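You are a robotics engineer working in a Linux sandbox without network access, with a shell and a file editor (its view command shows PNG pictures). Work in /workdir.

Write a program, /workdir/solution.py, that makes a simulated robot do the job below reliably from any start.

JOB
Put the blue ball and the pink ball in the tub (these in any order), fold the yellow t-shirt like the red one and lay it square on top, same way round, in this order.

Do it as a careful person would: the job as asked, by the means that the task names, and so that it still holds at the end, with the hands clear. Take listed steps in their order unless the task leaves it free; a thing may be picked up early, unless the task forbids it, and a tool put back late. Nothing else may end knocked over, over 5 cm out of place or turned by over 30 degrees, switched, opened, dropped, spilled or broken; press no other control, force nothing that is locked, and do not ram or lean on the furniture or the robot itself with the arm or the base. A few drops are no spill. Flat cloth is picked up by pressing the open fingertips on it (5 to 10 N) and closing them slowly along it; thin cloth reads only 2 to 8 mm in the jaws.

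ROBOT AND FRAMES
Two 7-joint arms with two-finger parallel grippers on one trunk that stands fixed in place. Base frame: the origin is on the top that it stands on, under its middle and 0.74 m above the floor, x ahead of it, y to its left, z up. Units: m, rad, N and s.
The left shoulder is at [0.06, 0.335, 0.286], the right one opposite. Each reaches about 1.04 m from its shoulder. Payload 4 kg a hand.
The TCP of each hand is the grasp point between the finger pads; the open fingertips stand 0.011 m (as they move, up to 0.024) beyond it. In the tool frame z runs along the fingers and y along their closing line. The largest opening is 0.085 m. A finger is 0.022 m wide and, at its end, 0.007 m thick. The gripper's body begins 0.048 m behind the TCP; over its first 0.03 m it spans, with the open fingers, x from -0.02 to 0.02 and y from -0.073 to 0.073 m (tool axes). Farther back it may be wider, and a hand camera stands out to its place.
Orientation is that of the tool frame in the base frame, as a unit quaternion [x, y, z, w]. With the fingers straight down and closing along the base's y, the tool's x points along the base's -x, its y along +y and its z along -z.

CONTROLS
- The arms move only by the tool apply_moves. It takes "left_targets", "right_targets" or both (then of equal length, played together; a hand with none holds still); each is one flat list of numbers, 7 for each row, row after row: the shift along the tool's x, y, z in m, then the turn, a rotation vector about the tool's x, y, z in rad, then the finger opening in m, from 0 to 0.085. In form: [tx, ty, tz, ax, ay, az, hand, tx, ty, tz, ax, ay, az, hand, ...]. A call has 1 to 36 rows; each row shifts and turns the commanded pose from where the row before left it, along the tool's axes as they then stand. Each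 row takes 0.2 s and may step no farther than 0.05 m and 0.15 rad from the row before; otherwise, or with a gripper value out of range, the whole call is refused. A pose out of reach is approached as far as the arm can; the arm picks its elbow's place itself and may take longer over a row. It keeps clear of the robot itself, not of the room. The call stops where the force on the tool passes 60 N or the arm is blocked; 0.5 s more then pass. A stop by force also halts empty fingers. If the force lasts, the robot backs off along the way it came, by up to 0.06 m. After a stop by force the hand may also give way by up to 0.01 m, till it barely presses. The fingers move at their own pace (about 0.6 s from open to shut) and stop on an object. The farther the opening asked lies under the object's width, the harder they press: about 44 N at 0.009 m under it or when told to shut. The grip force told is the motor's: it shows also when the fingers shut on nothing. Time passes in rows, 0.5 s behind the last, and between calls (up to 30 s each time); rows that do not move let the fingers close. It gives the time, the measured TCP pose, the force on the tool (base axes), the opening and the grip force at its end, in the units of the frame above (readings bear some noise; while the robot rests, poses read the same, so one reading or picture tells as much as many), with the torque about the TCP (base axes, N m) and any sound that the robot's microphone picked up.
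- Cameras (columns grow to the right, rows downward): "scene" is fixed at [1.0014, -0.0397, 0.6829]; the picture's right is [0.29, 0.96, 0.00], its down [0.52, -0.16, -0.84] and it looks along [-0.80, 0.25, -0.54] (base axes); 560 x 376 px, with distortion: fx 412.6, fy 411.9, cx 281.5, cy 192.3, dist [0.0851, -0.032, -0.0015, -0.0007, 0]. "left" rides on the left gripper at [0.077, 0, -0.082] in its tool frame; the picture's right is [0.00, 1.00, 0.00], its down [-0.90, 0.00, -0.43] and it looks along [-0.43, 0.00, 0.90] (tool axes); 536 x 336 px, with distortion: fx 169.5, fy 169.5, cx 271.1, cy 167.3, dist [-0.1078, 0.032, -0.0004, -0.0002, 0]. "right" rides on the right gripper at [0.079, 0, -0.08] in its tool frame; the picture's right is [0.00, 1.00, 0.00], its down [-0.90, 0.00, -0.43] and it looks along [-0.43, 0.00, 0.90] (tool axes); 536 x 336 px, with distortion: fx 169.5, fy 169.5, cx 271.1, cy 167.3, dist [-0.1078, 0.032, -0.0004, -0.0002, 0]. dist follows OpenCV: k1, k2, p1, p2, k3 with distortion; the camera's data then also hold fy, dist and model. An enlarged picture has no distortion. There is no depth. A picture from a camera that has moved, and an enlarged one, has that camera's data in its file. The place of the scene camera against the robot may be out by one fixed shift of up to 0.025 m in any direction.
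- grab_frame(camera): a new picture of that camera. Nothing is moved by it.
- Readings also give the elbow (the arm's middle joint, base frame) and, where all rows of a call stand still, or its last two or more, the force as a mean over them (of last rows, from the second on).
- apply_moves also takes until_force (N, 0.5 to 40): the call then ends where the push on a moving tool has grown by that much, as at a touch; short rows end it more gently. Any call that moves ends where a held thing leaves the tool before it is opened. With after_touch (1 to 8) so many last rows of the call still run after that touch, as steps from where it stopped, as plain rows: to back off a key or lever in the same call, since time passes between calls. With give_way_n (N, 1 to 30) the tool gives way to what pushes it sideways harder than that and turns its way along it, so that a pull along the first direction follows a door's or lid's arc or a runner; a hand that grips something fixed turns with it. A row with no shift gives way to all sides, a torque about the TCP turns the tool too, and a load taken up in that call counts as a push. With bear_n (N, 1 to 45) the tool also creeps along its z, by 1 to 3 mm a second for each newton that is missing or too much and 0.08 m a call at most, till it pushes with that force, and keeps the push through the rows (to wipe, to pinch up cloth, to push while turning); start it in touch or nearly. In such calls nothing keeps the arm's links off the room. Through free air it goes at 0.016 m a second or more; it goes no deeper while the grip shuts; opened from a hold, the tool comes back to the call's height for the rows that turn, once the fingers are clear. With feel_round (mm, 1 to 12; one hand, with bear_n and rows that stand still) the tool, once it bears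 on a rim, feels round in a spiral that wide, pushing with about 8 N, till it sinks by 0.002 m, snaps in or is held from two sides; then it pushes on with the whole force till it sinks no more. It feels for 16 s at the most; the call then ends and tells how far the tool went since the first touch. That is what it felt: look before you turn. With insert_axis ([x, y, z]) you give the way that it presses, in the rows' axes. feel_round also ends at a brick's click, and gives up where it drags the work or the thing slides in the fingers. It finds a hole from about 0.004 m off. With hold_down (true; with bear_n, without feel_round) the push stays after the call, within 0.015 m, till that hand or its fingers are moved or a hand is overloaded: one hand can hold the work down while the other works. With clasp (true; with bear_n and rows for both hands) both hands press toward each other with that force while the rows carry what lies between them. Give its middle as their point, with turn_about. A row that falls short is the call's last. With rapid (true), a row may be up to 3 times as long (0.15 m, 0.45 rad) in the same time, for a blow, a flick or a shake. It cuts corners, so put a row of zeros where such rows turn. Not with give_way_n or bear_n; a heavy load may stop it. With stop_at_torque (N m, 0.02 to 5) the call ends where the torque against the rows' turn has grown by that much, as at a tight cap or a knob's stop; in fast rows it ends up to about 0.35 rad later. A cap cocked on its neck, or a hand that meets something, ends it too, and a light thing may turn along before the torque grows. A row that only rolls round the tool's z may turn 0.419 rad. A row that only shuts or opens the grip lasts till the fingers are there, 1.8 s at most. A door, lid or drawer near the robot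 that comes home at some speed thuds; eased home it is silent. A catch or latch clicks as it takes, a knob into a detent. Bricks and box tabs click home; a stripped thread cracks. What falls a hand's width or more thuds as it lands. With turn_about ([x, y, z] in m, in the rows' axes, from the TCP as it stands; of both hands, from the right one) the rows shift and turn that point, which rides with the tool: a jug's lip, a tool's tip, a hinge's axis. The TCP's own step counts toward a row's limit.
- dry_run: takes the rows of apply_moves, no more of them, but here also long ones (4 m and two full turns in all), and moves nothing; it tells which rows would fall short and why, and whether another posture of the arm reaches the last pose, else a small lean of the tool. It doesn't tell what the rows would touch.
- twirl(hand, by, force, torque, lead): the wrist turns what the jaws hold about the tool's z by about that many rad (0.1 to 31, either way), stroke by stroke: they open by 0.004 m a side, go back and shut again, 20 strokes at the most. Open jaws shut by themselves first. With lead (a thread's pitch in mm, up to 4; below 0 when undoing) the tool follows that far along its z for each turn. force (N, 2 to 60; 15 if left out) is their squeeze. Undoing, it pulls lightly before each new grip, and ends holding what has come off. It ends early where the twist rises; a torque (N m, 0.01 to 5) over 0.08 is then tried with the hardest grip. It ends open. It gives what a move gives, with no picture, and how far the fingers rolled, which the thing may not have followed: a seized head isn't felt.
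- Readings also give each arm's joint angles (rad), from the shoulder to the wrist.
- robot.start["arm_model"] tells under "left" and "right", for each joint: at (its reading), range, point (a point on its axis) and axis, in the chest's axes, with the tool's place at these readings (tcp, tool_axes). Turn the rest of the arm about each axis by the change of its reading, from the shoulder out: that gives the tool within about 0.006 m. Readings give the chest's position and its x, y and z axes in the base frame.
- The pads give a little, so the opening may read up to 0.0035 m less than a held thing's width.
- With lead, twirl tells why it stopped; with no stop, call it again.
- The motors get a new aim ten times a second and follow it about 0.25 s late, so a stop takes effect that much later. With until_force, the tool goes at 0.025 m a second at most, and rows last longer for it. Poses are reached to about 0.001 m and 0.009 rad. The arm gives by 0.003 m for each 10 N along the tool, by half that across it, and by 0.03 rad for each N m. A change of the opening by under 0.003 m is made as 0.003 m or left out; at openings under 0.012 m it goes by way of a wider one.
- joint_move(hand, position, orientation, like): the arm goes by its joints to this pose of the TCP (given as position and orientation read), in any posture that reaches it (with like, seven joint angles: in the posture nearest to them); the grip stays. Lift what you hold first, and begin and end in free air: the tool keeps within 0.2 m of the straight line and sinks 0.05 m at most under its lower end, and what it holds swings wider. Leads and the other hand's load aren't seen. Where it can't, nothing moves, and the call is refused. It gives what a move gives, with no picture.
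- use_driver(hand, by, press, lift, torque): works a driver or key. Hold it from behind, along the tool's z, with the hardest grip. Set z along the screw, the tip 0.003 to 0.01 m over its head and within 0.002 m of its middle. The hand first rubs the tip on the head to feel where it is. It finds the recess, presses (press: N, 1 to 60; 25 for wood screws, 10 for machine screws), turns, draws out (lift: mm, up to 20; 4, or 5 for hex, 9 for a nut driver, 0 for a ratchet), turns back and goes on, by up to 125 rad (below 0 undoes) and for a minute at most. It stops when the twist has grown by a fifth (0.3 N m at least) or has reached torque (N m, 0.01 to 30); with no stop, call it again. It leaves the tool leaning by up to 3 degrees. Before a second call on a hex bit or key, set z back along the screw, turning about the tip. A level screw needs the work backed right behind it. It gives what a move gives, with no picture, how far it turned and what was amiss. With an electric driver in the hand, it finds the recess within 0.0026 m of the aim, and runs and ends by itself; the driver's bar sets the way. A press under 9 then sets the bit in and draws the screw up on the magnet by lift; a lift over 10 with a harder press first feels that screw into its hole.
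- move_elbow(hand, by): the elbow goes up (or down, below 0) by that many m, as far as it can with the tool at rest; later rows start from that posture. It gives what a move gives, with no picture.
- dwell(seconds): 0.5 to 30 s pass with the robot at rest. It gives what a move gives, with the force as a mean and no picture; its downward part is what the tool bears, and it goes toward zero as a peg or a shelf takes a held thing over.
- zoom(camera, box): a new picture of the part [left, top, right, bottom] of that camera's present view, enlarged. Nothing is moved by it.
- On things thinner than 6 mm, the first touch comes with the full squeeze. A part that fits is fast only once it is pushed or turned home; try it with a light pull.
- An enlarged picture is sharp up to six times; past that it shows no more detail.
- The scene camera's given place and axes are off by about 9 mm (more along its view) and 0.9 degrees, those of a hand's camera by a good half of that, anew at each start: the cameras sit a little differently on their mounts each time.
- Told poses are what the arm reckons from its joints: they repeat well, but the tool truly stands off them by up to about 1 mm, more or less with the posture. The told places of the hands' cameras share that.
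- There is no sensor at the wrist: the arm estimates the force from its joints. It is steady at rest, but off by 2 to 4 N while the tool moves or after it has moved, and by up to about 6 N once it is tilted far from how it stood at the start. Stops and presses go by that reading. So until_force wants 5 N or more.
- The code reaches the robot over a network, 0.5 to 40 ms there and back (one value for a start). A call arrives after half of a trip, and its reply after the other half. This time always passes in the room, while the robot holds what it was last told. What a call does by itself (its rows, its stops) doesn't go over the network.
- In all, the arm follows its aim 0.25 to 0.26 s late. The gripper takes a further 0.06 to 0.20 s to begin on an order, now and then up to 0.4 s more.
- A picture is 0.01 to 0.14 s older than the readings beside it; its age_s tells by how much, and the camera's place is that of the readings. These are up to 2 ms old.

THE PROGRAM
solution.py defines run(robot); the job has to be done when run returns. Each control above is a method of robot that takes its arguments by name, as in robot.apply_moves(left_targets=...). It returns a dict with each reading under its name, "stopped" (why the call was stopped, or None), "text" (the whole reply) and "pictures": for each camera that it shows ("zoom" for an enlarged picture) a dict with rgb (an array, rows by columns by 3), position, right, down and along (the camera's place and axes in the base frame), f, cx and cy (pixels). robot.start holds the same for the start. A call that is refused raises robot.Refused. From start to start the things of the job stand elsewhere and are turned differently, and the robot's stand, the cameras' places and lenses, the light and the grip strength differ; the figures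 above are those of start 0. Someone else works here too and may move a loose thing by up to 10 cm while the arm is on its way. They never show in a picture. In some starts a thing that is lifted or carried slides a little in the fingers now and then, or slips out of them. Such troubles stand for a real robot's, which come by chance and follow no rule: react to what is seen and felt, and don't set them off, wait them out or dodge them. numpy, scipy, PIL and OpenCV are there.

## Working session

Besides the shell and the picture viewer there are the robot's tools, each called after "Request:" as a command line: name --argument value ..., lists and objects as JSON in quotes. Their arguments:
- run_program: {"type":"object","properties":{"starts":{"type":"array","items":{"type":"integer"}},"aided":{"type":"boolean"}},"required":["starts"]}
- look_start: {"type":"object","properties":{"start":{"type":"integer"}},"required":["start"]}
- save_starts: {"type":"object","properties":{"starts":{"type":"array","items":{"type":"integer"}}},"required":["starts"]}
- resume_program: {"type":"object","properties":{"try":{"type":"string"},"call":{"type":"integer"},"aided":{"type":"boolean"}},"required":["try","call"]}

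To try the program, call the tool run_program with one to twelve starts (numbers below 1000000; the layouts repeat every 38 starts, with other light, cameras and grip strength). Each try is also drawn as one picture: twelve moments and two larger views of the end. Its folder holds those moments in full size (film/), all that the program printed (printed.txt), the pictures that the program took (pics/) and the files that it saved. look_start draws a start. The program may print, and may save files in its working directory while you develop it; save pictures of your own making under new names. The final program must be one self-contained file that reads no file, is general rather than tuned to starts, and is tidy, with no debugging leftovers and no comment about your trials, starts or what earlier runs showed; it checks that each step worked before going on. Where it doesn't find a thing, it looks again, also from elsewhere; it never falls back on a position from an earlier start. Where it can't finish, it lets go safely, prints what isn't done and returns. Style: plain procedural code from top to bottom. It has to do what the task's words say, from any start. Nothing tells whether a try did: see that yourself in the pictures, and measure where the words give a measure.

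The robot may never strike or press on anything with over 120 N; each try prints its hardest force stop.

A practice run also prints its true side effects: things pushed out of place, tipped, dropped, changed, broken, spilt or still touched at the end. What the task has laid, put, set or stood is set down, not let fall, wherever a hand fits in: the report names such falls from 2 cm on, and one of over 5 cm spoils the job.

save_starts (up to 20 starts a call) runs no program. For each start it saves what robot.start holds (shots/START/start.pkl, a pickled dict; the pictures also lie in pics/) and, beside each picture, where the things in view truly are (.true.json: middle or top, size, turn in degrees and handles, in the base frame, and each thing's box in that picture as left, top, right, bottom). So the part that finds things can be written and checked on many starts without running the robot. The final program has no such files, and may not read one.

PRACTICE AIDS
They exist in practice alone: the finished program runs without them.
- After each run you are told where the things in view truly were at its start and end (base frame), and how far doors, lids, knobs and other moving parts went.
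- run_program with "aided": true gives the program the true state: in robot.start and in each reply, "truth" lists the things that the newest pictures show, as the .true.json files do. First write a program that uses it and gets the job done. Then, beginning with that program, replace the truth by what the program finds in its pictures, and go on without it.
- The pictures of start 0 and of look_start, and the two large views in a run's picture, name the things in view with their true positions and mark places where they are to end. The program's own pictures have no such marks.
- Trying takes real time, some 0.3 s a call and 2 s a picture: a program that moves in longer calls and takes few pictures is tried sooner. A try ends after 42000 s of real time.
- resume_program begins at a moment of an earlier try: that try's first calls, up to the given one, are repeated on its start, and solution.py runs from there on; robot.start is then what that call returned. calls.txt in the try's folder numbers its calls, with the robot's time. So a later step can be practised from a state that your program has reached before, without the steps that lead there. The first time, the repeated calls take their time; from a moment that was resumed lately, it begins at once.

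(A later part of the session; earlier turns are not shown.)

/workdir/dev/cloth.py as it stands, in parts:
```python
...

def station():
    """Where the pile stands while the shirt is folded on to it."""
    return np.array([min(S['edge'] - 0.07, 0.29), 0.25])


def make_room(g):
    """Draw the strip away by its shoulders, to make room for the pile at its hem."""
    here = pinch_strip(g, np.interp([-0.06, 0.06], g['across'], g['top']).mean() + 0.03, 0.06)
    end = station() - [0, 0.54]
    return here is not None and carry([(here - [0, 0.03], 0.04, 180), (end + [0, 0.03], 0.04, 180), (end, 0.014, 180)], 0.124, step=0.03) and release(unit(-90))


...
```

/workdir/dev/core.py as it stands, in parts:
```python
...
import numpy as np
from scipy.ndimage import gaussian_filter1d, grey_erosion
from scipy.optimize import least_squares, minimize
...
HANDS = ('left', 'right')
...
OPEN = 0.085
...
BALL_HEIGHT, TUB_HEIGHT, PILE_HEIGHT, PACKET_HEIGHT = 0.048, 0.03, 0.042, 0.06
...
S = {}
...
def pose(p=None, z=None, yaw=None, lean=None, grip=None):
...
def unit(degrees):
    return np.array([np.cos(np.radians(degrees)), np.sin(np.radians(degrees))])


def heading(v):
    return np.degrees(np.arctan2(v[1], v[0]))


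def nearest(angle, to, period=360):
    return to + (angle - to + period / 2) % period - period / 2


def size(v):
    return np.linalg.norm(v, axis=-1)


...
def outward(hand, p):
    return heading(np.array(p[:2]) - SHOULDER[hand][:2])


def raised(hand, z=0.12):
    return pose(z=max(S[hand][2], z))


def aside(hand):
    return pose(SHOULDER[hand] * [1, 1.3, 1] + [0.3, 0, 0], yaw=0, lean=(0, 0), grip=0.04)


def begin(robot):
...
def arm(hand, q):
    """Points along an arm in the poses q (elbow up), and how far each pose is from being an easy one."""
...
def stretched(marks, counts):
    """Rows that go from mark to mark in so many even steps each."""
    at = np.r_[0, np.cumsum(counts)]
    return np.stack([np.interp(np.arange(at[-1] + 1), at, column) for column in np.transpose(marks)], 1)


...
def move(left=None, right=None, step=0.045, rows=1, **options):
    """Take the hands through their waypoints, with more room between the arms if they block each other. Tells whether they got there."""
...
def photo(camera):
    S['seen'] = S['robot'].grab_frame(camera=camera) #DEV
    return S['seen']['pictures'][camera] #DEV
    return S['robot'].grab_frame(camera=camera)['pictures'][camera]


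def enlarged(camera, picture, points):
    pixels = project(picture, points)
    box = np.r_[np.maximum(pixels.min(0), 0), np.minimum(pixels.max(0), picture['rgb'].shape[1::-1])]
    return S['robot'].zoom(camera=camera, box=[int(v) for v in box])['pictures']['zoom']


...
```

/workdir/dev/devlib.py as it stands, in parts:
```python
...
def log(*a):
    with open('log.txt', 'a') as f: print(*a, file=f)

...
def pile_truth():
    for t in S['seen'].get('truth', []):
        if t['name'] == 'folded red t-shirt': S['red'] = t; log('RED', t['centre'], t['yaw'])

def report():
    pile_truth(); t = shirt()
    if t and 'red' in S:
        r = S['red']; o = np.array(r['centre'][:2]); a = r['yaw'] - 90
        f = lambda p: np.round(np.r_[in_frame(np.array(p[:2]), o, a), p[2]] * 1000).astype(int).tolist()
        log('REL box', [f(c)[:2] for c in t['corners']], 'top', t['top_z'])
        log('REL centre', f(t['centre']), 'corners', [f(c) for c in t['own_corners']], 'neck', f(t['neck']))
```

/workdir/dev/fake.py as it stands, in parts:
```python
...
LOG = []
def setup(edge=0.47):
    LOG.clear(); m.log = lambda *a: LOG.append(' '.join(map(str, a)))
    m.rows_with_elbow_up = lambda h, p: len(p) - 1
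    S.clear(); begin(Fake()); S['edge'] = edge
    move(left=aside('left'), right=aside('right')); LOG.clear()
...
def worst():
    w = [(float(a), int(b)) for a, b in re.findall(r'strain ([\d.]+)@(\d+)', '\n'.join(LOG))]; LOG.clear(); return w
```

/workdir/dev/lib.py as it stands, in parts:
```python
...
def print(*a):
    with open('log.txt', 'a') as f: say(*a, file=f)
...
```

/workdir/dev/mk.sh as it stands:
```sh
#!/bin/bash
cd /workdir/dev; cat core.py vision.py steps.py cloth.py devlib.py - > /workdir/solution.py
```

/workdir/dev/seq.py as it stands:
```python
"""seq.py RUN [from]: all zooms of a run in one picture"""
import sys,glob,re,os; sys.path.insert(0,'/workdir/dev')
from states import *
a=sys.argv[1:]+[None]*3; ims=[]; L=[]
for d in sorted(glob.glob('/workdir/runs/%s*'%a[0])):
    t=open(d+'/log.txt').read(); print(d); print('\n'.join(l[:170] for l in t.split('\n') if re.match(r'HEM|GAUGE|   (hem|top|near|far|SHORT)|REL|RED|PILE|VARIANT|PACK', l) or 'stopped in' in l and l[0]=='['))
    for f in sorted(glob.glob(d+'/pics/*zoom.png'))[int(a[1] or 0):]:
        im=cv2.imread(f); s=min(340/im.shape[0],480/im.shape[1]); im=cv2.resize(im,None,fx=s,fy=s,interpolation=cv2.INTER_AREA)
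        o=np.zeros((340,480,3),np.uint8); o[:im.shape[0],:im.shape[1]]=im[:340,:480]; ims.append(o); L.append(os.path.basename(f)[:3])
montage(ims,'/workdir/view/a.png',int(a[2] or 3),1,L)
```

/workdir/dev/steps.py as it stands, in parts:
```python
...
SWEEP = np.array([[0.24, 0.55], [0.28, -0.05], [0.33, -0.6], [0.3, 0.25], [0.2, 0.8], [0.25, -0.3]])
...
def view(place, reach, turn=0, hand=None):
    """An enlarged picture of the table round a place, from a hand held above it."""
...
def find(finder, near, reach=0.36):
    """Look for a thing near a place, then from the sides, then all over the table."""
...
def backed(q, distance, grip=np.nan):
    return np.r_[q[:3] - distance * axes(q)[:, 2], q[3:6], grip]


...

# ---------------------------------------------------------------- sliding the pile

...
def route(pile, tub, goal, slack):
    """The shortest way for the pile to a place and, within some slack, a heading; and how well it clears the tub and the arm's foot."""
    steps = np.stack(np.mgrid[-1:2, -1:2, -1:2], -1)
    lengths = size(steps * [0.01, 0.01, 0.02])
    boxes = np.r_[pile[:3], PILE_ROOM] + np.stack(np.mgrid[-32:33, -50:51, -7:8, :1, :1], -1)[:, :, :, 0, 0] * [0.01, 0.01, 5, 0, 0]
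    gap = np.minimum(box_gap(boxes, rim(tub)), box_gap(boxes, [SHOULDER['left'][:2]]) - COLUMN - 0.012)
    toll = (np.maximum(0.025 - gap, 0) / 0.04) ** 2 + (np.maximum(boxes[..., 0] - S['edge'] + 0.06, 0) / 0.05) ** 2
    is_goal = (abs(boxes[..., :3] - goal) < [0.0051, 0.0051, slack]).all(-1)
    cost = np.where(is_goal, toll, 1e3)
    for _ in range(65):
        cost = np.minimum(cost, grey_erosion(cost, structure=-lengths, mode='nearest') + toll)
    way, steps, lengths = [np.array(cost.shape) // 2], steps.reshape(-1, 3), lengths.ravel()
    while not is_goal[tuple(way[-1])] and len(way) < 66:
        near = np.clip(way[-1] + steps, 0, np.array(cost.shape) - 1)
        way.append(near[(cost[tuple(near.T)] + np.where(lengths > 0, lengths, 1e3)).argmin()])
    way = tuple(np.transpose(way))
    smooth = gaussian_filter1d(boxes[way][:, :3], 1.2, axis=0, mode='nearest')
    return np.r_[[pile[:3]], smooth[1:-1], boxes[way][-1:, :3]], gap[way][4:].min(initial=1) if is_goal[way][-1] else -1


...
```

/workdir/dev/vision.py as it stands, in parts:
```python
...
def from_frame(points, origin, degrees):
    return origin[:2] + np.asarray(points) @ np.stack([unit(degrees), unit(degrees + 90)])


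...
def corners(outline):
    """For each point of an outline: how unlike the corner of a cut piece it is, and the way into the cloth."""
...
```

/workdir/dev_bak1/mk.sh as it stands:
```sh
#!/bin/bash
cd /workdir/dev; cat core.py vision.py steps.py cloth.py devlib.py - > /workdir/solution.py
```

```bash
cd /workdir/dev && grep -E 'PILE|SLIDE|SHORT|stopped in' /workdir/runs/037*/log.txt | cut -c1-200; cat /workdir/runs/037*/printed.txt; python3 pack.py 037
```

```text
PILE [3.00e-01 2.69e-01 9.00e+01 2.28e-01 1.94e-01 6.00e-02] TUB [3.7500e-01 5.7700e-01 8.1027e+01 1.3500e-01 7.4000e-02]
PILE [3.0100e-01 2.7000e-01 8.7955e+01 2.2700e-01 1.9600e-01 6.0000e-02] TUB [3.9300e-01 6.6400e-01 8.1027e+01 1.3000e-01 7.3000e-02]
PILE [  0.278   0.287 -15.945   0.23    0.196   0.06 ] TUB [3.9300e-01 6.7000e-01 8.1027e+01 1.3900e-01 7.3000e-02]
SLIDE [[0.278, 0.287, -15.945], [0.128, 0.547, 14.055]] 20 [-5. -0.] 0.0
   SHORT
PILE [ 0.162  0.5   26.565  0.219  0.213  0.06 ] TUB [3.860e-01 6.770e-01 8.187e+01 1.340e-01 8.100e-02]
SLIDE [[0.162, 0.5, 26.565], [0.132, 0.55, 11.565]] 0 [-4. -2.] 0.0
   SHORT
[t=344.3 n=3 real 9s strain 0.000@0] stopped in row 3 (left hand): the held thing left the tool; the commanded pose is now the measured one
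    ['stopped in row 3 (left hand): the held thing left the tool; the commanded pose is now the measured one']
   SHORT
PILE [ 0.141  0.534 16.699  0.222  0.214  0.06 ] TUB [ 0.386  0.676 81.254  0.134  0.082]
PILE [ 0.142  0.532 16.699  0.222  0.213  0.06 ] TUB [3.7600e-01 5.8400e-01 8.1027e+01 1.3300e-01 8.1000e-02]
True
True
037_start25 [0.301, 0.256, 0.031] 180.0 REL box [[129, -78], [121, 84], [-84, 93], [-103, -83]] top 0.081 REL centre [23, 1, 55] corners [[-51, -66, 46], [-50, 44, 49], [25, 50, 53], [-25, 4, 45]] neck [-100, 5, 43]
037_start25 [0.149, 0.527, 0.031] 108.0 REL box [[96, -61], [108, 106], [-103, 112], [-97, -73]] top 0.08 REL centre [8, 26, 54] corners [[-54, -68, 46], [-64, 56, 48], [8, 69, 52], [-36, 14, 46]] neck [-115, 30, 44]
  seen extents along [-0.119  0.108] across [-0.102  0.115]
```

```bash
cd /workdir/dev && python3 seq.py 037 1; grep -A12 'SLIDE' /workdir/runs/037*/log.txt | cut -c1-260
```

```text
/workdir/runs/037_start25
GAUGE [ 0.295 -0.158] 92 print 0.0044 hem 0 238 239 235 232 232 232 | top 0 180 181 178 183 184 169 | near 101 91 89 91 93 91 | far 79 79 79 79 79 79 |
RED [0.301, 0.256, 0.031] 180.0
REL box [[129, -78], [121, 84], [-84, 93], [-103, -83]] top 0.081
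REL centre [23, 1, 55] corners [[-51, -66, 46], [-50, 44, 49], [25, 50, 53], [-25, 4, 45]] neck [-100, 5, 43]
PILE [3.00e-01 2.69e-01 9.00e+01 2.28e-01 1.94e-01 6.00e-02] TUB [3.7500e-01 5.7700e-01 8.1027e+01 1.3500e-01 7.4000e-02]
PILE [3.0100e-01 2.7000e-01 8.7955e+01 2.2700e-01 1.9600e-01 6.0000e-02] TUB [3.9300e-01 6.6400e-01 8.1027e+01 1.3000e-01 7.3000e-02]
PILE [  0.278   0.287 -15.945   0.23    0.196   0.06 ] TUB [3.9300e-01 6.7000e-01 8.1027e+01 1.3900e-01 7.3000e-02]
   SHORT
PILE [ 0.162  0.5   26.565  0.219  0.213  0.06 ] TUB [3.860e-01 6.770e-01 8.187e+01 1.340e-01 8.100e-02]
   SHORT
[t=344.3 n=3 real 9s strain 0.000@0] stopped in row 3 (left hand): the held thing left the tool; the commanded pose is now the measured one
   SHORT
PILE [ 0.141  0.534 16.699  0.222  0.214  0.06 ] TUB [ 0.386  0.676 81.254  0.134  0.082]
PILE [ 0.142  0.532 16.699  0.222  0.213  0.06 ] TUB [3.7600e-01 5.8400e-01 8.1027e+01 1.3300e-01 8.1000e-02]
RED [0.149, 0.527, 0.031] 108.0
REL box [[96, -61], [108, 106], [-103, 112], [-97, -73]] top 0.08
REL centre [8, 26, 54] corners [[-54, -68, 46], [-64, 56, 48], [8, 69, 52], [-36, 14, 46]] neck [-115, 30, 44]
SLIDE [[0.278, 0.287, -15.945], [0.128, 0.547, 14.055]] 20 [-5. -0.] 0.0
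[t=316.4 n=11 real 8s strain 0.000@0] 
     L [0.328, 0.29, 0.055] yaw 4 lean [-5.0, -0.0] err [0.0, 0.0, -0.0] w=0.0851 F=[0.5, -1.8, 1.0] q7=33 elb [0.01, 0.07, -0.01]
[t=324.1 n=36 real 108s strain 0.000@0] 
     L [0.169, 0.575, 0.055] yaw 34 lean [-4.0, -3.0] err [-2.0, -2.0, -23.0] w=0.0858 F=[3.3, -6.2, 14.4] q7=-8 elb [-0.03, 0.05, -0.02]
   SHORT
[t=325.2 n=3 real 10s strain 0.000@0] 
     L [0.173, 0.578, 0.111] yaw 34 lean [-4.0, -4.0] err [-1.0, -0.0, -4.0] w=0.0851 F=[0.4, -1.6, -0.6] q7=-16 elb [-0.04, 0.02, -0.0]
[t=327.6 n=9 real 2s strain 0.000@0] 
     L [0.071, 0.525, 0.366] yaw 20 lean [7.0, 3.0] err [2.0, -5.0, -3.0] w=0.0851 F=[0.6, -1.8, -1.2] q7=-78 elb [-0.01, -0.01, -0.0]
[t=330.0 n=8 real 3s strain 0.002@9] 
     L [0.116, 0.496, 0.367] yaw 55 lean [1.0, 6.0] err [3.0, -4.0, -5.0] w=0.0851 F=[-0.9, -0.2, 0.3] q7=-37 elb [0.13, -0.03, -0.01]
   ELBOW left 0.13 0.16 -> [0.09 0.12] 1.2 s
--
SLIDE [[0.162, 0.5, 26.565], [0.132, 0.55, 11.565]] 0 [-4. -2.] 0.0
[t=340.1 n=11 real 8s strain 0.000@0] 
     L [0.207, 0.523, 0.055] yaw 27 lean [-4.0, -2.0] err [-1.0, 2.0, -5.0] w=0.0851 F=[-0.1, -0.6, 1.1] q7=-7 elb [-0.01, 0.02, -0.0]
[t=343.2 n=13 real 38s strain 0.000@0] 
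     L [0.181, 0.56, 0.055] yaw 12 lean [-5.0, -1.0] err [-0.0, 2.0, -18.0] w=0.0864 F=[2.8, -1.0, 8.5] q7=-23 elb [-0.01, 0.03, -0.01]
   SHORT
[t=344.3 n=3 real 9s strain 0.000@0] stopped in row 3 (left hand): the held thing left the tool; the commanded pose is now the measured one
     L [0.188, 0.562, 0.117] yaw 12 lean [-5.0, 0.0] err [-1.0, -1.0, -9.0] w=0.0851 F=[0.0, -0.6, -1.4] q7=-31 elb [-0.02, 0.02, -0.0]
    ['stopped in row 3 (left hand): the held thing left the tool; the commanded pose is now the measured one']
   SHORT
[t=346.7 n=9 real 2s strain 0.000@0] 
     L [0.071, 0.525, 0.366] yaw 20 lean [7.0, 3.0] err [-0.0, -1.0, 1.0] w=0.0851 F=[0.5, -1.9, -1.8] q7=-75 elb [-0.03, -0.01, -0.0]
[t=349.6 n=10 real 3s strain 0.004@9] 
```

View /workdir/view/a.png

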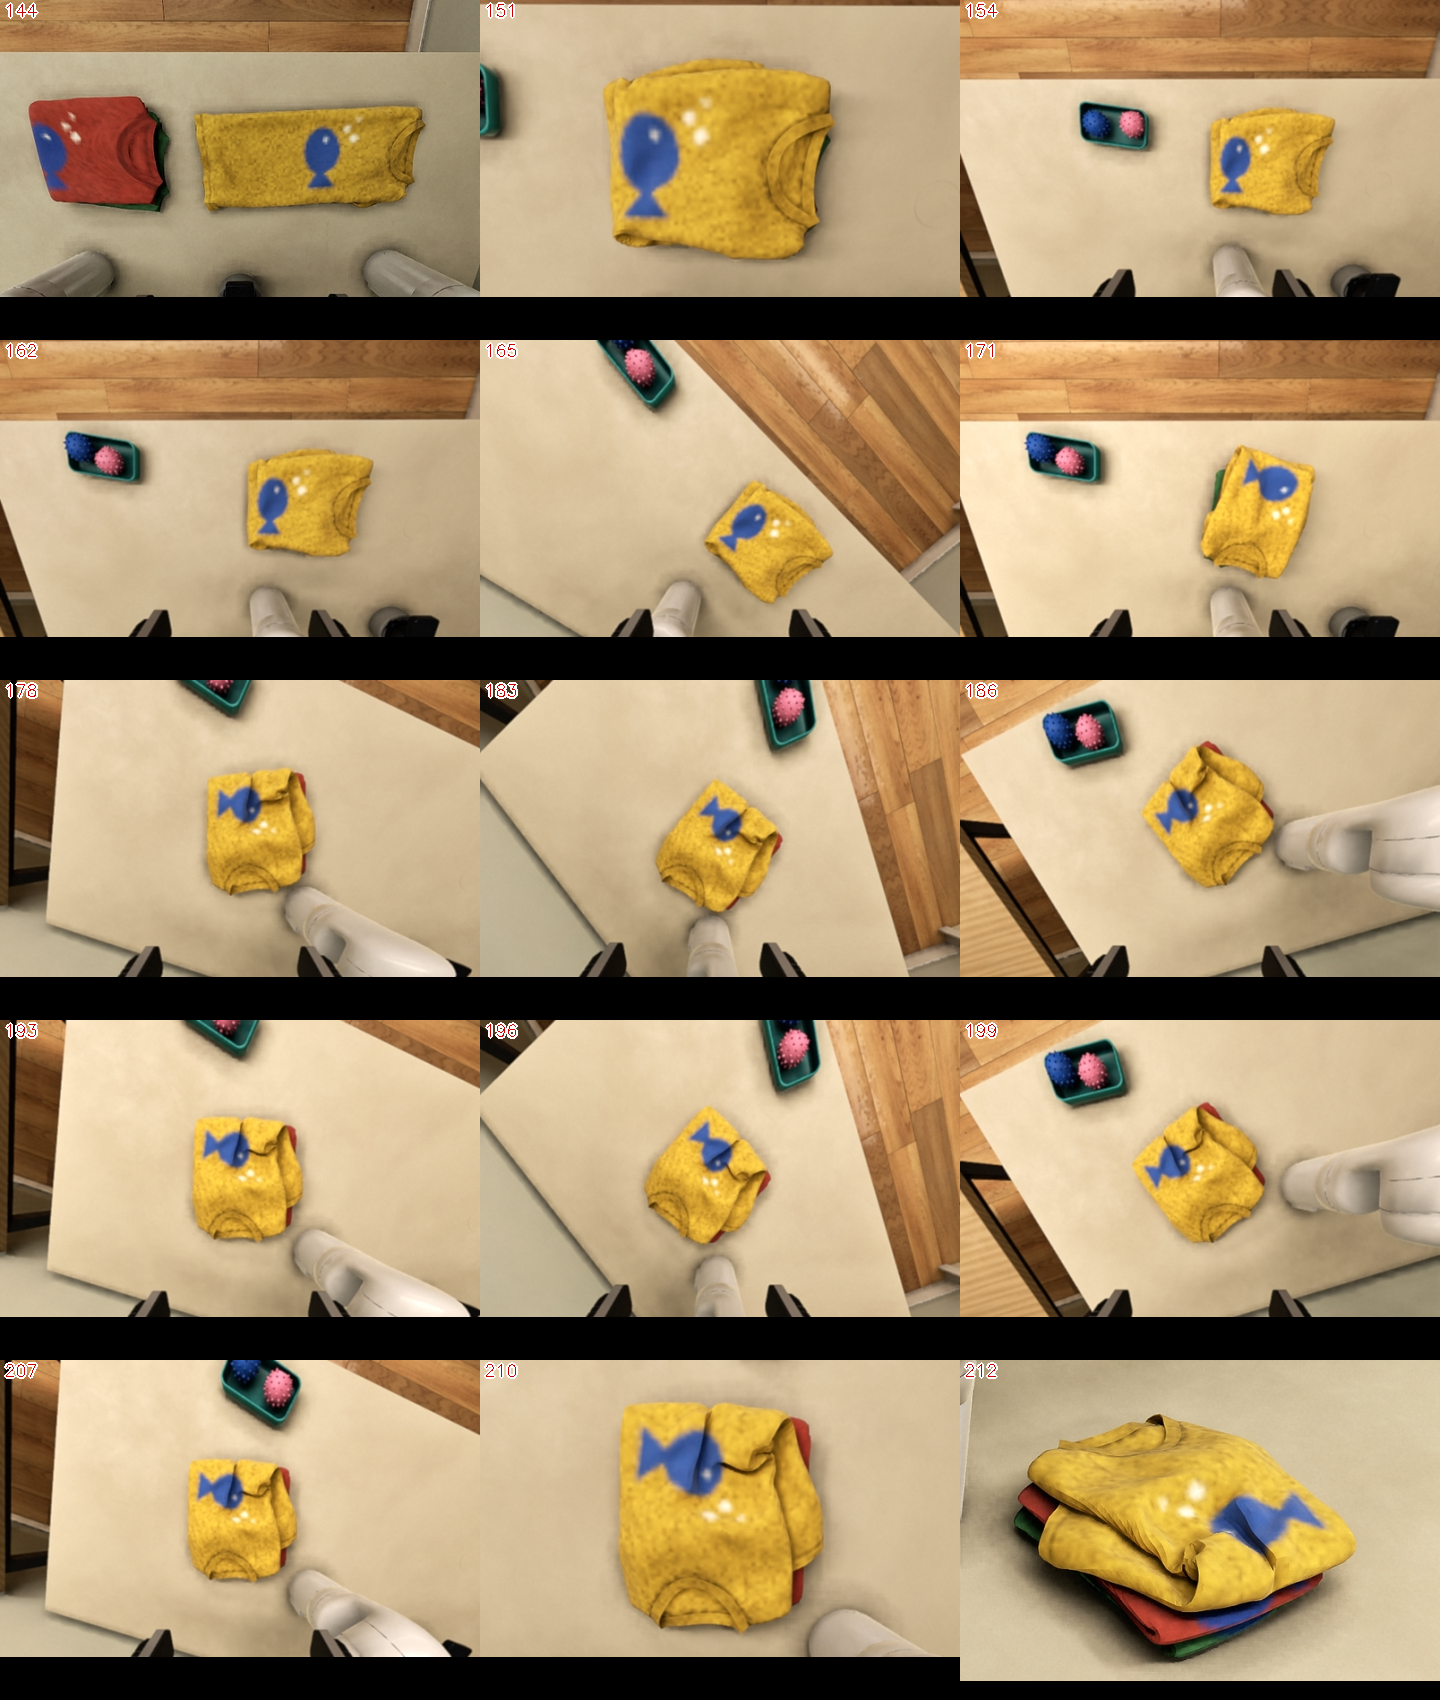

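```bash
cd /workdir/dev && cp -r /workdir/dev /workdir/dev_bak2 && python3 - <<'E'
s=open('steps.py').read()
a=s.index('# ---------------------------------------------------------------- sliding the pile')
s=s[:a]+'''# ---------------------------------------------------------------- moving the pile and the tub
# Only the left hand reaches the pile where it stands. So it is slid round the left arm's foot to a station, and pushed back at the end.

def station():
    return np.array([np.clip(S['edge'] - 0.06, 0.265, 0.29), 0.25])


def slide_pile(marks):
    """Press the open fingertips on the pile and take it through some poses, cutting the corners a little."""
    way, options = stretched(marks, np.ceil(size(np.diff(marks, axis=0)[:, :2]) / 0.02 + 0.01)), []
    way[1:-1] = gaussian_filter1d(way, 1.5, axis=0, mode='nearest')[1:-1]
    for turn in range(0, 81, 20):
        places, yaws = [from_frame(0.045 * unit(turn), box, box[2]) for box in way], way[:, 2] + turn
        options += [np.c_[places, PILE_HEIGHT - 0.005 + 0 * yaws, yaws, (tilt * unit(yaws)).T, OPEN + 0 * yaws] for tilt in range(-25, 11, 5)]
    q = min(options, key=lambda q: (arm('left', q)[1].max() * 400) ** 2 + (size(q[0, 4:6]) / 20) ** 2)
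    log('SLIDE', np.round(way[[0, -1]], 3).tolist(), round(q[0, 3] - way[0, 2]), np.round(q[0, 4:6]), arm('left', q)[1].max().round(3)) #DEV
    if move(left=[raised('left'), backed(q[0], 0.09, OPEN), backed(q[0], 0.03), q[0]], step=[0.045, 0.045, 0.03, 0.015]):
        move(left=list(q), step=0.025, rows=[6] + [1] * (len(q) - 1), bear_n=12)
    move(left=backed(S['left'], 0.08), step=0.03)


def turn_pile(pile, to):
    """Turn the pile on the spot, with a fingertip low against each of its ends, near opposite corners."""
    ways, count = {}, int(abs(to - pile[2]) / 10) + 2
    turns = np.r_[pile[2], np.linspace(pile[2], to, count), to]
    for hand, side in zip(HANDS, (1, -1)):
        reaches = 0.124 + np.r_[0.03, np.zeros(count), 0.018]
        places = [from_frame([side * reach, side * 0.06 * np.sign(to - pile[2])], pile, turn) for reach, turn in zip(reaches, turns)]
        way = [pose(place, 0.012, turn, -22 * unit(turn if hand == 'left' else -90), 0) for place, turn in zip(places, turns)]
        ways[hand] = [raised(hand), backed(way[0], 0.13), *way, backed(way[-1], 0.13)]
    return move(**ways, step=[0.045, 0.045, 0.035] + [0.015] * (count + 1) + [0.045])


def push_pile(hand, pile, face, half, shift):
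    """Push the pile along by a shift, with the open fingertips low on the side that looks away from a heading."""
    way = shift / size(shift)
    start = pile[:2] - way * (half + 0.006) / (way @ unit(face))
    places = np.r_[[start - 0.035 * unit(face)], np.linspace(start, start + shift, 6), [start + shift - 0.02 * unit(face)]]
    options = [np.array([pose(place, 0.003, face, tilt * unit(face), OPEN) for place in places]) for tilt in range(30, 56, 5)]
    q = min(options, key=lambda q: max(arm(hand, q)[1].max(), 0.003))
    other = HANDS[hand == 'left']
    ways = {other: [raised(other), aside(other) + np.r_[0, 0.2 * (other == 'left'), 0.1, np.zeros(4)], pose(), pose()],
            hand: [raised(hand), pose(q[0, :2] - 0.03 * unit(face), 0.16, face, grip=OPEN), backed(q[0], 0.05), q[0]]}
    if move(**ways, step=[0.045, 0.045, 0.045, 0.02]):
        move(**{hand: list(q[1:])}, step=0.018)
    move(**{hand: [backed(S[hand], 0.05), pose(z=0.17)]})


def push_tub(tub, shift):
    """Push the tub along its length with two fingertips, as nearly by a shift as that goes."""
    face = nearest(tub[2], heading(shift), 180)
    way = unit(np.clip(heading(shift), face - 10, face + 10))
    start = tub[:2] - (tub[3] / 2 + 0.006) * unit(face)
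    end = start + (shift @ way) * way
    above = pose(start - 0.022 * unit(face), 0.12, nearest(face, outward('left', tub), 180), grip=0.035)
    if move(left=[raised('left'), above, pose(z=0.06)]) and move(left=pose(z=0.012), until_force=10):
        move(left=[pose(start), pose(end), pose(end - 0.015 * unit(face))], step=0.015)
    move(left=raised('left'))


def see_pile(near):
    S['pile'] = find(find_pile, near, 0.3)
    log('PILE', None if S['pile'] is None else np.round(S['pile'], 3).tolist()); pile_truth() #DEV
    return S['pile']


def move_tub(near, place):
    """Push the tub until it is level with a place."""
    for _ in range(4):
        tub = find(find_tub, near, 0.3)
        log('TUB', None if tub is None else np.round(tub, 3).tolist()) #DEV
        if tub is None or size(tub[:2] - place) < 0.025 or abs(tub[1] - place[1]) < 0.015:
            return tub is not None
        push_tub(tub, place - tub[:2])
        near = place
    return False


def bring_pile():
    """Clear the way, slide the pile to its station and turn its collar to the right."""
    near = SWEEP[0]
    for _ in range(6):
        pile, near = see_pile(near), station()
        if pile is None:
            break
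        if 'home' not in S:
            S['home'] = np.r_[pile[0], max(pile[1], min(pile[1] + 0.02, 0.535)), np.clip(5, pile[2] - 14, pile[2] + 14)]
            S['tub aside'] = np.array([S['tub'][0], max(S['tub'][1], S['home'][1] + 0.22)])
        if pile[1] > 0.35:
            if not move_tub(S['tub aside'] - [0, 0.08], S['tub aside']):
                break
            slide_pile([pile[:3], [near[0], min(pile[1] + 0.02, S['home'][1]), S['home'][2]], [*near, S['home'][2]]])
        elif size(pile[:2] - near) > 0.035:
            slide_pile([pile[:3], [*near, pile[2]]])
        elif abs(pile[2] - 90) > 8:
            turn_pile(pile, 90)
        else:
            return True
    return False


def put_pile_back():
    """Turn the pile back and push it home, first past the arm's foot and then in beside it. Then push the tub back too."""
    home, near = S['home'], station()
    for _ in range(8):
        pile = see_pile(near)
        if pile is None:
            break
        shift, near = home[:2] - pile[:2], pile[:2]
        if abs(pile[2] - home[2]) > 12 and pile[1] < 0.35:
            turn_pile(pile, home[2])
        elif shift[1] > 0.02 - 0.2 * shift[0] and pile[0] > 0.2:
            near = np.array([station()[0], home[1]])
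            push_pile('right', pile, pile[2] + 90, 0.095, near - pile[:2])
        elif shift[0] < -0.02:
            near = home
            push_pile('left', pile, pile[2] - 180, 0.115, shift)
        else:
            return move_tub(S['tub aside'], S['tub'][:2]) and size(shift) < 0.04
    return False
'''
open('steps.py','w').write(s)
k=open('cloth.py').read()
a=k.index('def station'); b=k.index('def make_room')
open('cloth.py','w').write(k[:a]+k[b:])
c=open('core.py').read().replace('gaussian_filter1d, grey_erosion','gaussian_filter1d')
open('core.py','w').write(c)
E
cat > /tmp/body.py <<'E'
S0 = dict(fold=0.222, page=[(-0.29, 0.06), (-0.22, 0.08), (-0.14, 0.09), (-0.075, 0.125), (-0.03, 0.168), (0.005, 0.19), (0.05, 0.155), (0.075, 0.11), (0.088, 0.062)])
def side(c):
    enlarged('scene', photo('scene'), [[c[0] + d, c[1] + e, z] for d in (-0.12, 0.12) for e in (-0.15, 0.15) for z in (0, 0.1)])
def run(robot):
    begin(robot); S.update(S0)
    S['edge'] = 0.47
    S['home'], S['tub'], S['tub aside'] = np.array([0.131, 0.547, 5]), np.array([0.379, 0.585, 82]), np.array([0.379, 0.767])
    print(move_tub(S['tub'], S['tub aside']))
    print(put_pile_back())
    view(S['pile'], 0.24); report(); side(S['pile'])
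E
./mk.sh < /tmp/body.py; cat > /tmp/r.py <<'E'
import sys,time; sys.path.insert(0,'/workdir/dev')
from fake import *
E={k:0.47 for k in range(38)}
for k in (0,23,24,26,27,30,37): E[k]=0.415
for k in (5,7,21): E[k]=0.37
for k in (2,10): E[k]=0.32
T=pickle.load(open('/workdir/dev/T.pkl','rb'))
def W(tag):
    w=max(worst()); return f'{tag}{w}' if w[0]>0.004 else ''
for k in [int(a) for a in sys.argv[1:]] or range(38):
    if k==19: continue
    t=T[k]; r=t['folded red t-shirt']; pile=np.array([*r['centre'][:2],r['yaw']-90,.21,.175]); tub=np.array([*t['tub']['centre'][:2],t['tub']['yaw'],.135,.074])
    setup(E[k]); out=[]; st=station()
    home=np.r_[pile[0], max(pile[1], min(pile[1] + 0.02, 0.535)), np.clip(5, pile[2] - 14, pile[2] + 14)]; ta=np.array([tub[0],max(tub[1],home[1]+0.22)])
    view(SWEEP[0],.3); view(ta-[0,0.08],.3); out.append(W('view'))
    if ta[1]-tub[1]>0.015: push_tub(tub,ta-tub[:2]); view(ta,.3); out.append(W('tub'))
    slide_pile([pile[:3],[st[0],min(pile[1]+0.02,home[1]),home[2]],[*st,home[2]]]); out.append([l for l in LOG if l.startswith('SLIDE')][0].split(']] ')[1]); view(st,.3); out.append(W('slide'))
    turn_pile(np.r_[st,home[2]],90); view(st,.3); out.append(W('turn'))
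    turn_pile(np.r_[st,90],home[2]); view(st,.3); out.append(W('back'))
    via=np.array([st[0],home[1]]); push_pile('right',np.r_[st,home[2]],home[2]+90,0.095,via-st); view(via,.3); out.append(W('side'))
    push_pile('left',np.r_[via,home[2]],home[2]-180,0.115,home[:2]-via)
    if len(sys.argv)>1: print('\n'.join(LOG))
    view(home,.3); out.append(W('end'))
    view(ta,.3)
    if ta[1]-tub[1]>0.015: push_tub(np.r_[ta,tub[2:]],tub[:2]-ta); view(tub,.3); out.append(W('tub2'))
    print(k,E[k],np.round(home,2),np.round(ta,2),*out,flush=True)
E
python3 /tmp/r.py; grep -n -E 'zoom' /workdir/runs/037*/calls.txt | sed -n 18,24p
```

```text
0 0.415 [0.13 0.54 5.  ] [0.36 0.76]   40 [-3. -4.] 0.0  turn(0.036, 0) back(0.018, 18)  end(0.086, 7) 
1 0.47 [ 0.08  0.63 13.  ] [0.32 0.85]   0 [0. 0.] 0.0  turn(0.036, 0) back(0.018, 18) side(0.027, 17) end(0.097, 7) 
2 0.32 [0.04 0.54 5.  ] [0.24 0.76]   40 [-11. -10.] 0.0  turn(0.053, 0) back(0.028, 21) side(0.007, 17) end(0.086, 7) 
3 0.47 [0.09 0.66 5.  ] [0.35 0.88]   0 [ 0. -0.] 0.0  turn(0.036, 0) back(0.018, 18) side(0.043, 17) end(0.109, 7) 
4 0.47 [0.13 0.68 5.  ] [0.37 0.9 ]   0 [ 0. -0.] 0.0  turn(0.036, 0) back(0.018, 18) side(0.044, 11) end(0.113, 7) 
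5 0.37 [0.11 0.55 5.  ] [0.24 0.77]   40 [0. 0.] 0.0  turn(0.036, 0) back(0.018, 18)  end(0.089, 7) 
6 0.47 [0.23 0.66 5.  ] [0.42 0.88]   0 [ 0. -0.] 0.0  turn(0.036, 0) back(0.018, 18) side(0.043, 11) end(0.108, 7) 
7 0.37 [ 0.08  0.58 -8.  ] [0.29 0.8 ]   40 [0. 0.] 0.0  turn(0.036, 0) back(0.039, 25) side(0.027, 17) end(0.106, 7) 
8 0.47 [0.2  0.54 5.  ] [0.33 0.76]  0 [ 0. -0.] 0.0  turn(0.036, 0) back(0.018, 18)  end(0.086, 7)
9 0.47 [ 0.13  0.59 15.  ] [0.36 0.81]   0 [0. 0.] 0.0  turn(0.036, 0) back(0.018, 18)  end(0.093, 2) 
10 0.32 [ 0.02  0.56 20.  ] [0.23 0.78]   0 [-4. -3.] 0.0  turn(0.053, 0) back(0.021, 18)  end(0.155, 2) 
11 0.47 [0.12 0.67 5.  ] [0.35 0.89]   0 [ 0. -0.] 0.0  turn(0.036, 0) back(0.018, 18) side(0.043, 17) end(0.111, 7) 
12 0.47 [0.09 0.6  5.  ] [0.34 0.82]   0 [0. 0.] 0.0  turn(0.036, 0) back(0.018, 18) side(0.011, 11) end(0.097, 7) 
13 0.47 [0.18 0.6  5.  ] [0.4  0.82]   0 [0. 0.] 0.0  turn(0.036, 0) back(0.018, 18) side(0.013, 11) end(0.098, 7) 
14 0.47 [0.09 0.59 5.  ] [0.32 0.81]   0 [0. 0.] 0.0  turn(0.036, 0) back(0.018, 18)  end(0.096, 7) 
15 0.47 [0.14 0.57 5.  ] [0.35 0.79]   0 [0. 0.] 0.0  turn(0.036, 0) back(0.018, 18)  end(0.092, 7) 
16 0.47 [0.12 0.55 5.  ] [0.34 0.77]   40 [0. 0.] 0.0  turn(0.036, 0) back(0.018, 18)  end(0.089, 7) 
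17 0.47 [0.13 0.55 5.  ] [0.33 0.77]   40 [0. 0.] 0.0  turn(0.036, 0) back(0.018, 18)  end(0.09, 7) 
18 0.47 [0.16 0.57 5.  ] [0.38 0.79]   0 [0. 0.] 0.0  turn(0.036, 0) back(0.018, 18)  end(0.092, 7) 
20 0.47 [0.08 0.56 5.  ] [0.32 0.78]   40 [0. 0.] 0.001  turn(0.036, 0) back(0.018, 18)  end(0.09, 7) 
21 0.37 [0.07 0.55 5.  ] [0.28 0.77]   20 [-4. -2.] 0.0  turn(0.036, 0) back(0.018, 18)  end(0.09, 7) 
22 0.47 [ 0.08  0.55 13.  ] [0.32 0.77]   0 [-4. -2.] 0.0  turn(0.036, 0) back(0.018, 18)  end(0.082, 7) 
23 0.415 [0.1  0.54 5.  ] [0.34 0.76]   40 [-4. -3.] 0.0  turn(0.036, 0) back(0.018, 18)  end(0.087, 7) 
24 0.415 [0.1  0.69 5.  ] [0.34 0.91]   0 [ 0. -0.] 0.0  turn(0.036, 0) back(0.018, 18) side(0.053, 11) end(0.115, 7) 
25 0.47 [0.13 0.55 5.  ] [0.38 0.77]   40 [0. 0.] 0.0  turn(0.036, 0) back(0.018, 18)  end(0.089, 7) 
26 0.415 [ 0.05  0.58 -8.  ] [0.32 0.8 ]   40 [0. 0.] 0.0  turn(0.036, 0) back(0.039, 25) side(0.027, 17) end(0.106, 7) 
27 0.415 [0.16 0.59 5.  ] [0.36 0.81]   0 [ 0. -0.] 0.0  turn(0.036, 0) back(0.018, 18)  end(0.096, 7) 
28 0.47 [0.15 0.56 9.  ] [0.37 0.78]   0 [0. 0.] 0.0  turn(0.036, 0) back(0.018, 18)  end(0.086, 7) 
29 0.47 [ 0.16  0.56 -3.  ] [0.4  0.78]   20 [0. 0.] 0.0  turn(0.036, 0) back(0.022, 25) side(0.014, 17) end(0.097, 7) 
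30 0.415 [0.11 0.53 4.  ] [0.3  0.75]   40 [-9. -5.] 0.0  turn(0.036, 0) back(0.018, 18)  end(0.087, 7) 
31 0.47 [0.14 0.56 5.  ] [0.37 0.78]   20 [0. 0.] 0.0  turn(0.036, 0) back(0.018, 18)  end(0.09, 7) 
32 0.47 [0.15 0.56 6.  ] [0.37 0.78]   0 [0. 0.] 0.0  turn(0.036, 0) back(0.018, 18)  end(0.09, 7) 
33 0.47 [ 0.09  0.6  -6.  ] [0.4  0.82]   20 [0. 0.] 0.0  turn(0.036, 0) back(0.032, 25) side(0.022, 17) end(0.107, 7) 
34 0.47 [0.11 0.57 4.  ] [0.35 0.79]   40 [0. 0.] 0.0  turn(0.036, 0) back(0.018, 18)  end(0.093, 7) 
35 0.47 [  0.09   0.54 -17.  ] [0.36 0.76]   80 [-3. -4.] 0.0  turn(0.036, 0) back(0.067, 25) side(0.046, 17) end(0.106, 7) 
36 0.47 [0.18 0.59 8.  ] [0.41 0.81]   0 [0. 0.] 0.0  turn(0.036, 0) back(0.018, 18)  end(0.092, 7) 
37 0.415 [0.04 0.53 5.  ] [0.24 0.75]   60 [-5. -9.] 0.0  turn(0.036, 0) back(0.018, 18)  end(0.086, 7) 
129:129 291.1 s zoom
132:132 293.9 s zoom
137:137 313.0 s zoom
143:143 327.6 s zoom
148:148 332.1 s zoom
151:151 336.3 s zoom
157:157 346.7 s zoom
```

```bash
cd /workdir/dev && python3 - <<'E'
s=open('steps.py').read()
s=s.replace("-22 * unit(turn if hand == 'left' else -90)","-24 * unit(turn / 2 if hand == 'left' else -90)")
s=s.replace("""    way = shift / size(shift)
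    start = pile[:2] - way * (half + 0.006) / (way @ unit(face))
""","""    way, yaw = unit(np.clip(nearest(heading(shift), face), face - 22, face + 22)), nearest(face, outward(hand, pile), 180)
    start, shift = pile[:2] - way * (half + 0.006) / (way @ unit(face)), (shift @ way) * way
""")
s=s.replace("pose(place, 0.003, face, tilt * unit(face), OPEN) for place in places]) for tilt in range(30, 56, 5)]","pose(place, 0.003, yaw, tilt * unit(face), OPEN) for place in places]) for tilt in range(28, 57, 7)]")
s=s.replace("q = min(options, key=lambda q: max(arm(hand, q)[1].max(), 0.003))","q = min(options, key=lambda q: max(arm(hand, q)[1][:, :2].max(), 0.003))")
s=s.replace("0.16, face, grip=OPEN)","0.16, yaw, grip=OPEN)")
s=s.replace("""        elif shift[1] > 0.02 - 0.2 * shift[0] and pile[0] > 0.2:
            near = np.array([station()[0], home[1]])
""","""        elif pile[1] < corner[1] - 0.03 and pile[0] > 0.22:
            near = corner
""")
s=s.replace("""    home, near = S['home'], station()
""","""    home, near = S['home'], station()
    corner = np.array([near[0], min(home[1], 0.63)])
""")
s=s.replace("pile[2] - 180, 0.115","pile[2] + 180, 0.115")
open('steps.py','w').write(s)
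E
./mk.sh < /tmp/body.py; sed -i 's/via=np.array(\[st\[0\],home\[1\]\])/via=np.array([st[0],min(home[1],0.63)])/; s/home\[2\]-180/home[2]+180/' /tmp/r.py; python3 /tmp/r.py 0 2 4 7 10 24 25 35 37 | grep -v -E '^(\[|  )'; sed -n 118,130p /workdir/runs/037*/calls.txt
```

```text
0 0.415 [0.13 0.54 5.  ] [0.36 0.76]   40 [-3. -4.] 0.0  turn(0.021, 18) back(0.019, 18)   
2 0.32 [0.04 0.54 5.  ] [0.24 0.76]   40 [-11. -10.] 0.0  turn(0.024, 18) back(0.025, 21)   
4 0.47 [0.13 0.68 5.  ] [0.37 0.9 ]   0 [ 0. -0.] 0.0  turn(0.021, 18) back(0.019, 18) side(0.049, 17)  
7 0.37 [ 0.08  0.58 -8.  ] [0.29 0.8 ]   40 [0. 0.] 0.0  turn(0.022, 18) back(0.025, 25) side(0.014, 18)  
10 0.32 [ 0.02  0.56 20.  ] [0.23 0.78]   0 [-4. -3.] 0.0  turn(0.019, 18) back(0.022, 18)   
24 0.415 [0.1  0.69 5.  ] [0.34 0.91]   0 [ 0. -0.] 0.0  turn(0.021, 18) back(0.019, 18) side(0.049, 17)  
25 0.47 [0.13 0.55 5.  ] [0.38 0.77]   40 [0. 0.] 0.0  turn(0.021, 18) back(0.019, 18)   
35 0.47 [  0.09   0.54 -17.  ] [0.36 0.76]   80 [-3. -4.] 0.0  turn(0.019, 18) back(0.051, 25) side(0.039, 17)  
37 0.415 [0.04 0.53 5.  ] [0.24 0.75]   60 [-5. -9.] 0.0  turn(0.021, 18) back(0.019, 18)   
118 274.4 s grab_frame
119 274.4 s zoom
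120 276.3 s apply_moves
121 276.3 s grab_frame
122 276.3 s zoom
123 280.5 s apply_moves
124 283.1 s apply_moves
125 285.6 s apply_moves
126 286.9 s apply_moves
127 291.1 s apply_moves
128 291.1 s grab_frame
129 291.1 s zoom
130 293.9 s apply_moves
```

Request:
resume_program --try "037_start25" --call 122 --aided true

```text
start 25: the program crashed; ended at 310 s after 23 calls; force stops 0; side effects: ld pile was pushed out of place; picture: runs/038_start25/film.png
truly, at the start (base frame, m): blue ball middle [0.311, 0.327, 0.024], turned 6.0 degrees; tub top [0.38, 0.583, 0.004], turned 82.0 degrees; pink ball middle [0.336, 0.225, 0.024], turned -5.0 degrees; yellow t-shirt middle [0.276, -0.096, 0.029], its own corners (two of the hem, then the upper outer ends) [[0.345, -0.065, 0.002], [0.314, -0.058, 0.001], [0.224, -0.13, 0.001], [0.357, -0.026, 0.002]], the middle of its top edge [0.344, -0.114, 0.036], 22% lying open; tub middle [0.38, 0.583, 0.015], turned 82.0 degrees; folded red t-shirt middle [0.127, 0.548, 0.031], turned 101.0 degrees; folded green t-shirt middle [0.116, 0.536, 0.01], turned 99.0 degrees
truly, at the end (base frame, m): blue ball middle [0.404, 0.809, 0.029], turned 70.0 degrees; tub top [0.398, 0.774, 0.004], turned 86.0 degrees; pink ball middle [0.387, 0.752, 0.028], turned -49.0 degrees; yellow t-shirt middle [0.3, 0.279, 0.055], its own corners (two of the hem, then the upper outer ends) [[0.367, 0.205, 0.046], [0.257, 0.206, 0.049], [0.251, 0.281, 0.053], [0.297, 0.231, 0.045]], the middle of its top edge [0.296, 0.156, 0.043], 30% lying open; folded red t-shirt middle [0.301, 0.256, 0.031], turned 180.0 degrees; folded green t-shirt middle [0.285, 0.243, 0.01], turned 174.0 degrees
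True
Traceback (most recent call last):
  File "solution.py", line 1042, in run
    print(put_pile_back())
          ~~~~~~~~~~~~~^^
  File "solution.py", line 725, in put_pile_back
    pile = see_pile(near)
  File "solution.py", line 680, in see_pile
    S['pile'] = find(find_pile, near, 0.3)
                ~~~~^^^^^^^^^^^^^^^^^^^^^^
  File "solution.py", line 504, in find
    found = finder(view(place, reach, turn))
                   ~~~~^^^^^^^^^^^^^^^^^^^^
  File "solution.py", line 496, in view
    move(**{**ways, hand: [raised(hand), spot, spot]})
    ~~~~^^^^^^^^^^^^^^^^^^^^^^^^^^^^^^^^^^^^^^^^^^^^^^
  File "solution.py", line 238, in move
    paths = play(paths, list(ways), options)
  File "solution.py", line 222, in play
    S[hand] = part[hand][reached[hand]].copy()
              ~~~~~~~~~~^^^^^^^^^^^^^^^
IndexError: index 3 is out of bounds for axis 0 with size 3
```

```bash
cd /workdir/dev && grep -E 'TUB|stopped in|out of reach' /workdir/runs/038*/log.txt | cut -c1-200; cat /workdir/runs/038*/printed.txt; python3 pack.py 038; python3 seq.py 038 0 4
```

```text
TUB [0.378, 0.582, 81.87, 0.134, 0.074]
TUB [0.403, 0.735, 40.236, 0.11, 0.061]
TUB [0.398, 0.772, 84.805, 0.134, 0.074]
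True
Traceback (most recent call last):
  File "solution.py", line 1042, in run
    print(put_pile_back())
          ~~~~~~~~~~~~~^^
  File "solution.py", line 725, in put_pile_back
    pile = see_pile(near)
  File "solution.py", line 680, in see_pile
    S['pile'] = find(find_pile, near, 0.3)
                ~~~~^^^^^^^^^^^^^^^^^^^^^^
  File "solution.py", line 504, in find
    found = finder(view(place, reach, turn))
                   ~~~~^^^^^^^^^^^^^^^^^^^^
  File "solution.py", line 496, in view
    move(**{**ways, hand: [raised(hand), spot, spot]})
    ~~~~^^^^^^^^^^^^^^^^^^^^^^^^^^^^^^^^^^^^^^^^^^^^^^
  File "solution.py", line 238, in move
    paths = play(paths, list(ways), options)
  File "solution.py", line 222, in play
    S[hand] = part[hand][reached[hand]].copy()
              ~~~~~~~~~~^^^^^^^^^^^^^^^
IndexError: index 3 is out of bounds for axis 0 with size 3
/workdir/runs/038_start25

Traceback (most recent call last):
  File "/workdir/dev/pack.py", line 23, in <module>
    montage(ims,'/workdir/view/a.png',int((sys.argv+[4])[2]),1,L)
    ~~~~~~~^^^^^^^^^^^^^^^^^^^^^^^^^^^^^^^^^^^^^^^^^^^^^^^^^^^^^^
  File "/workdir/dev/montage.py", line 4, in montage
    h=max(i.shape[0] for i in ims); w=max(i.shape[1] for i in ims)
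ValueError: max() iterable argument is empty
```

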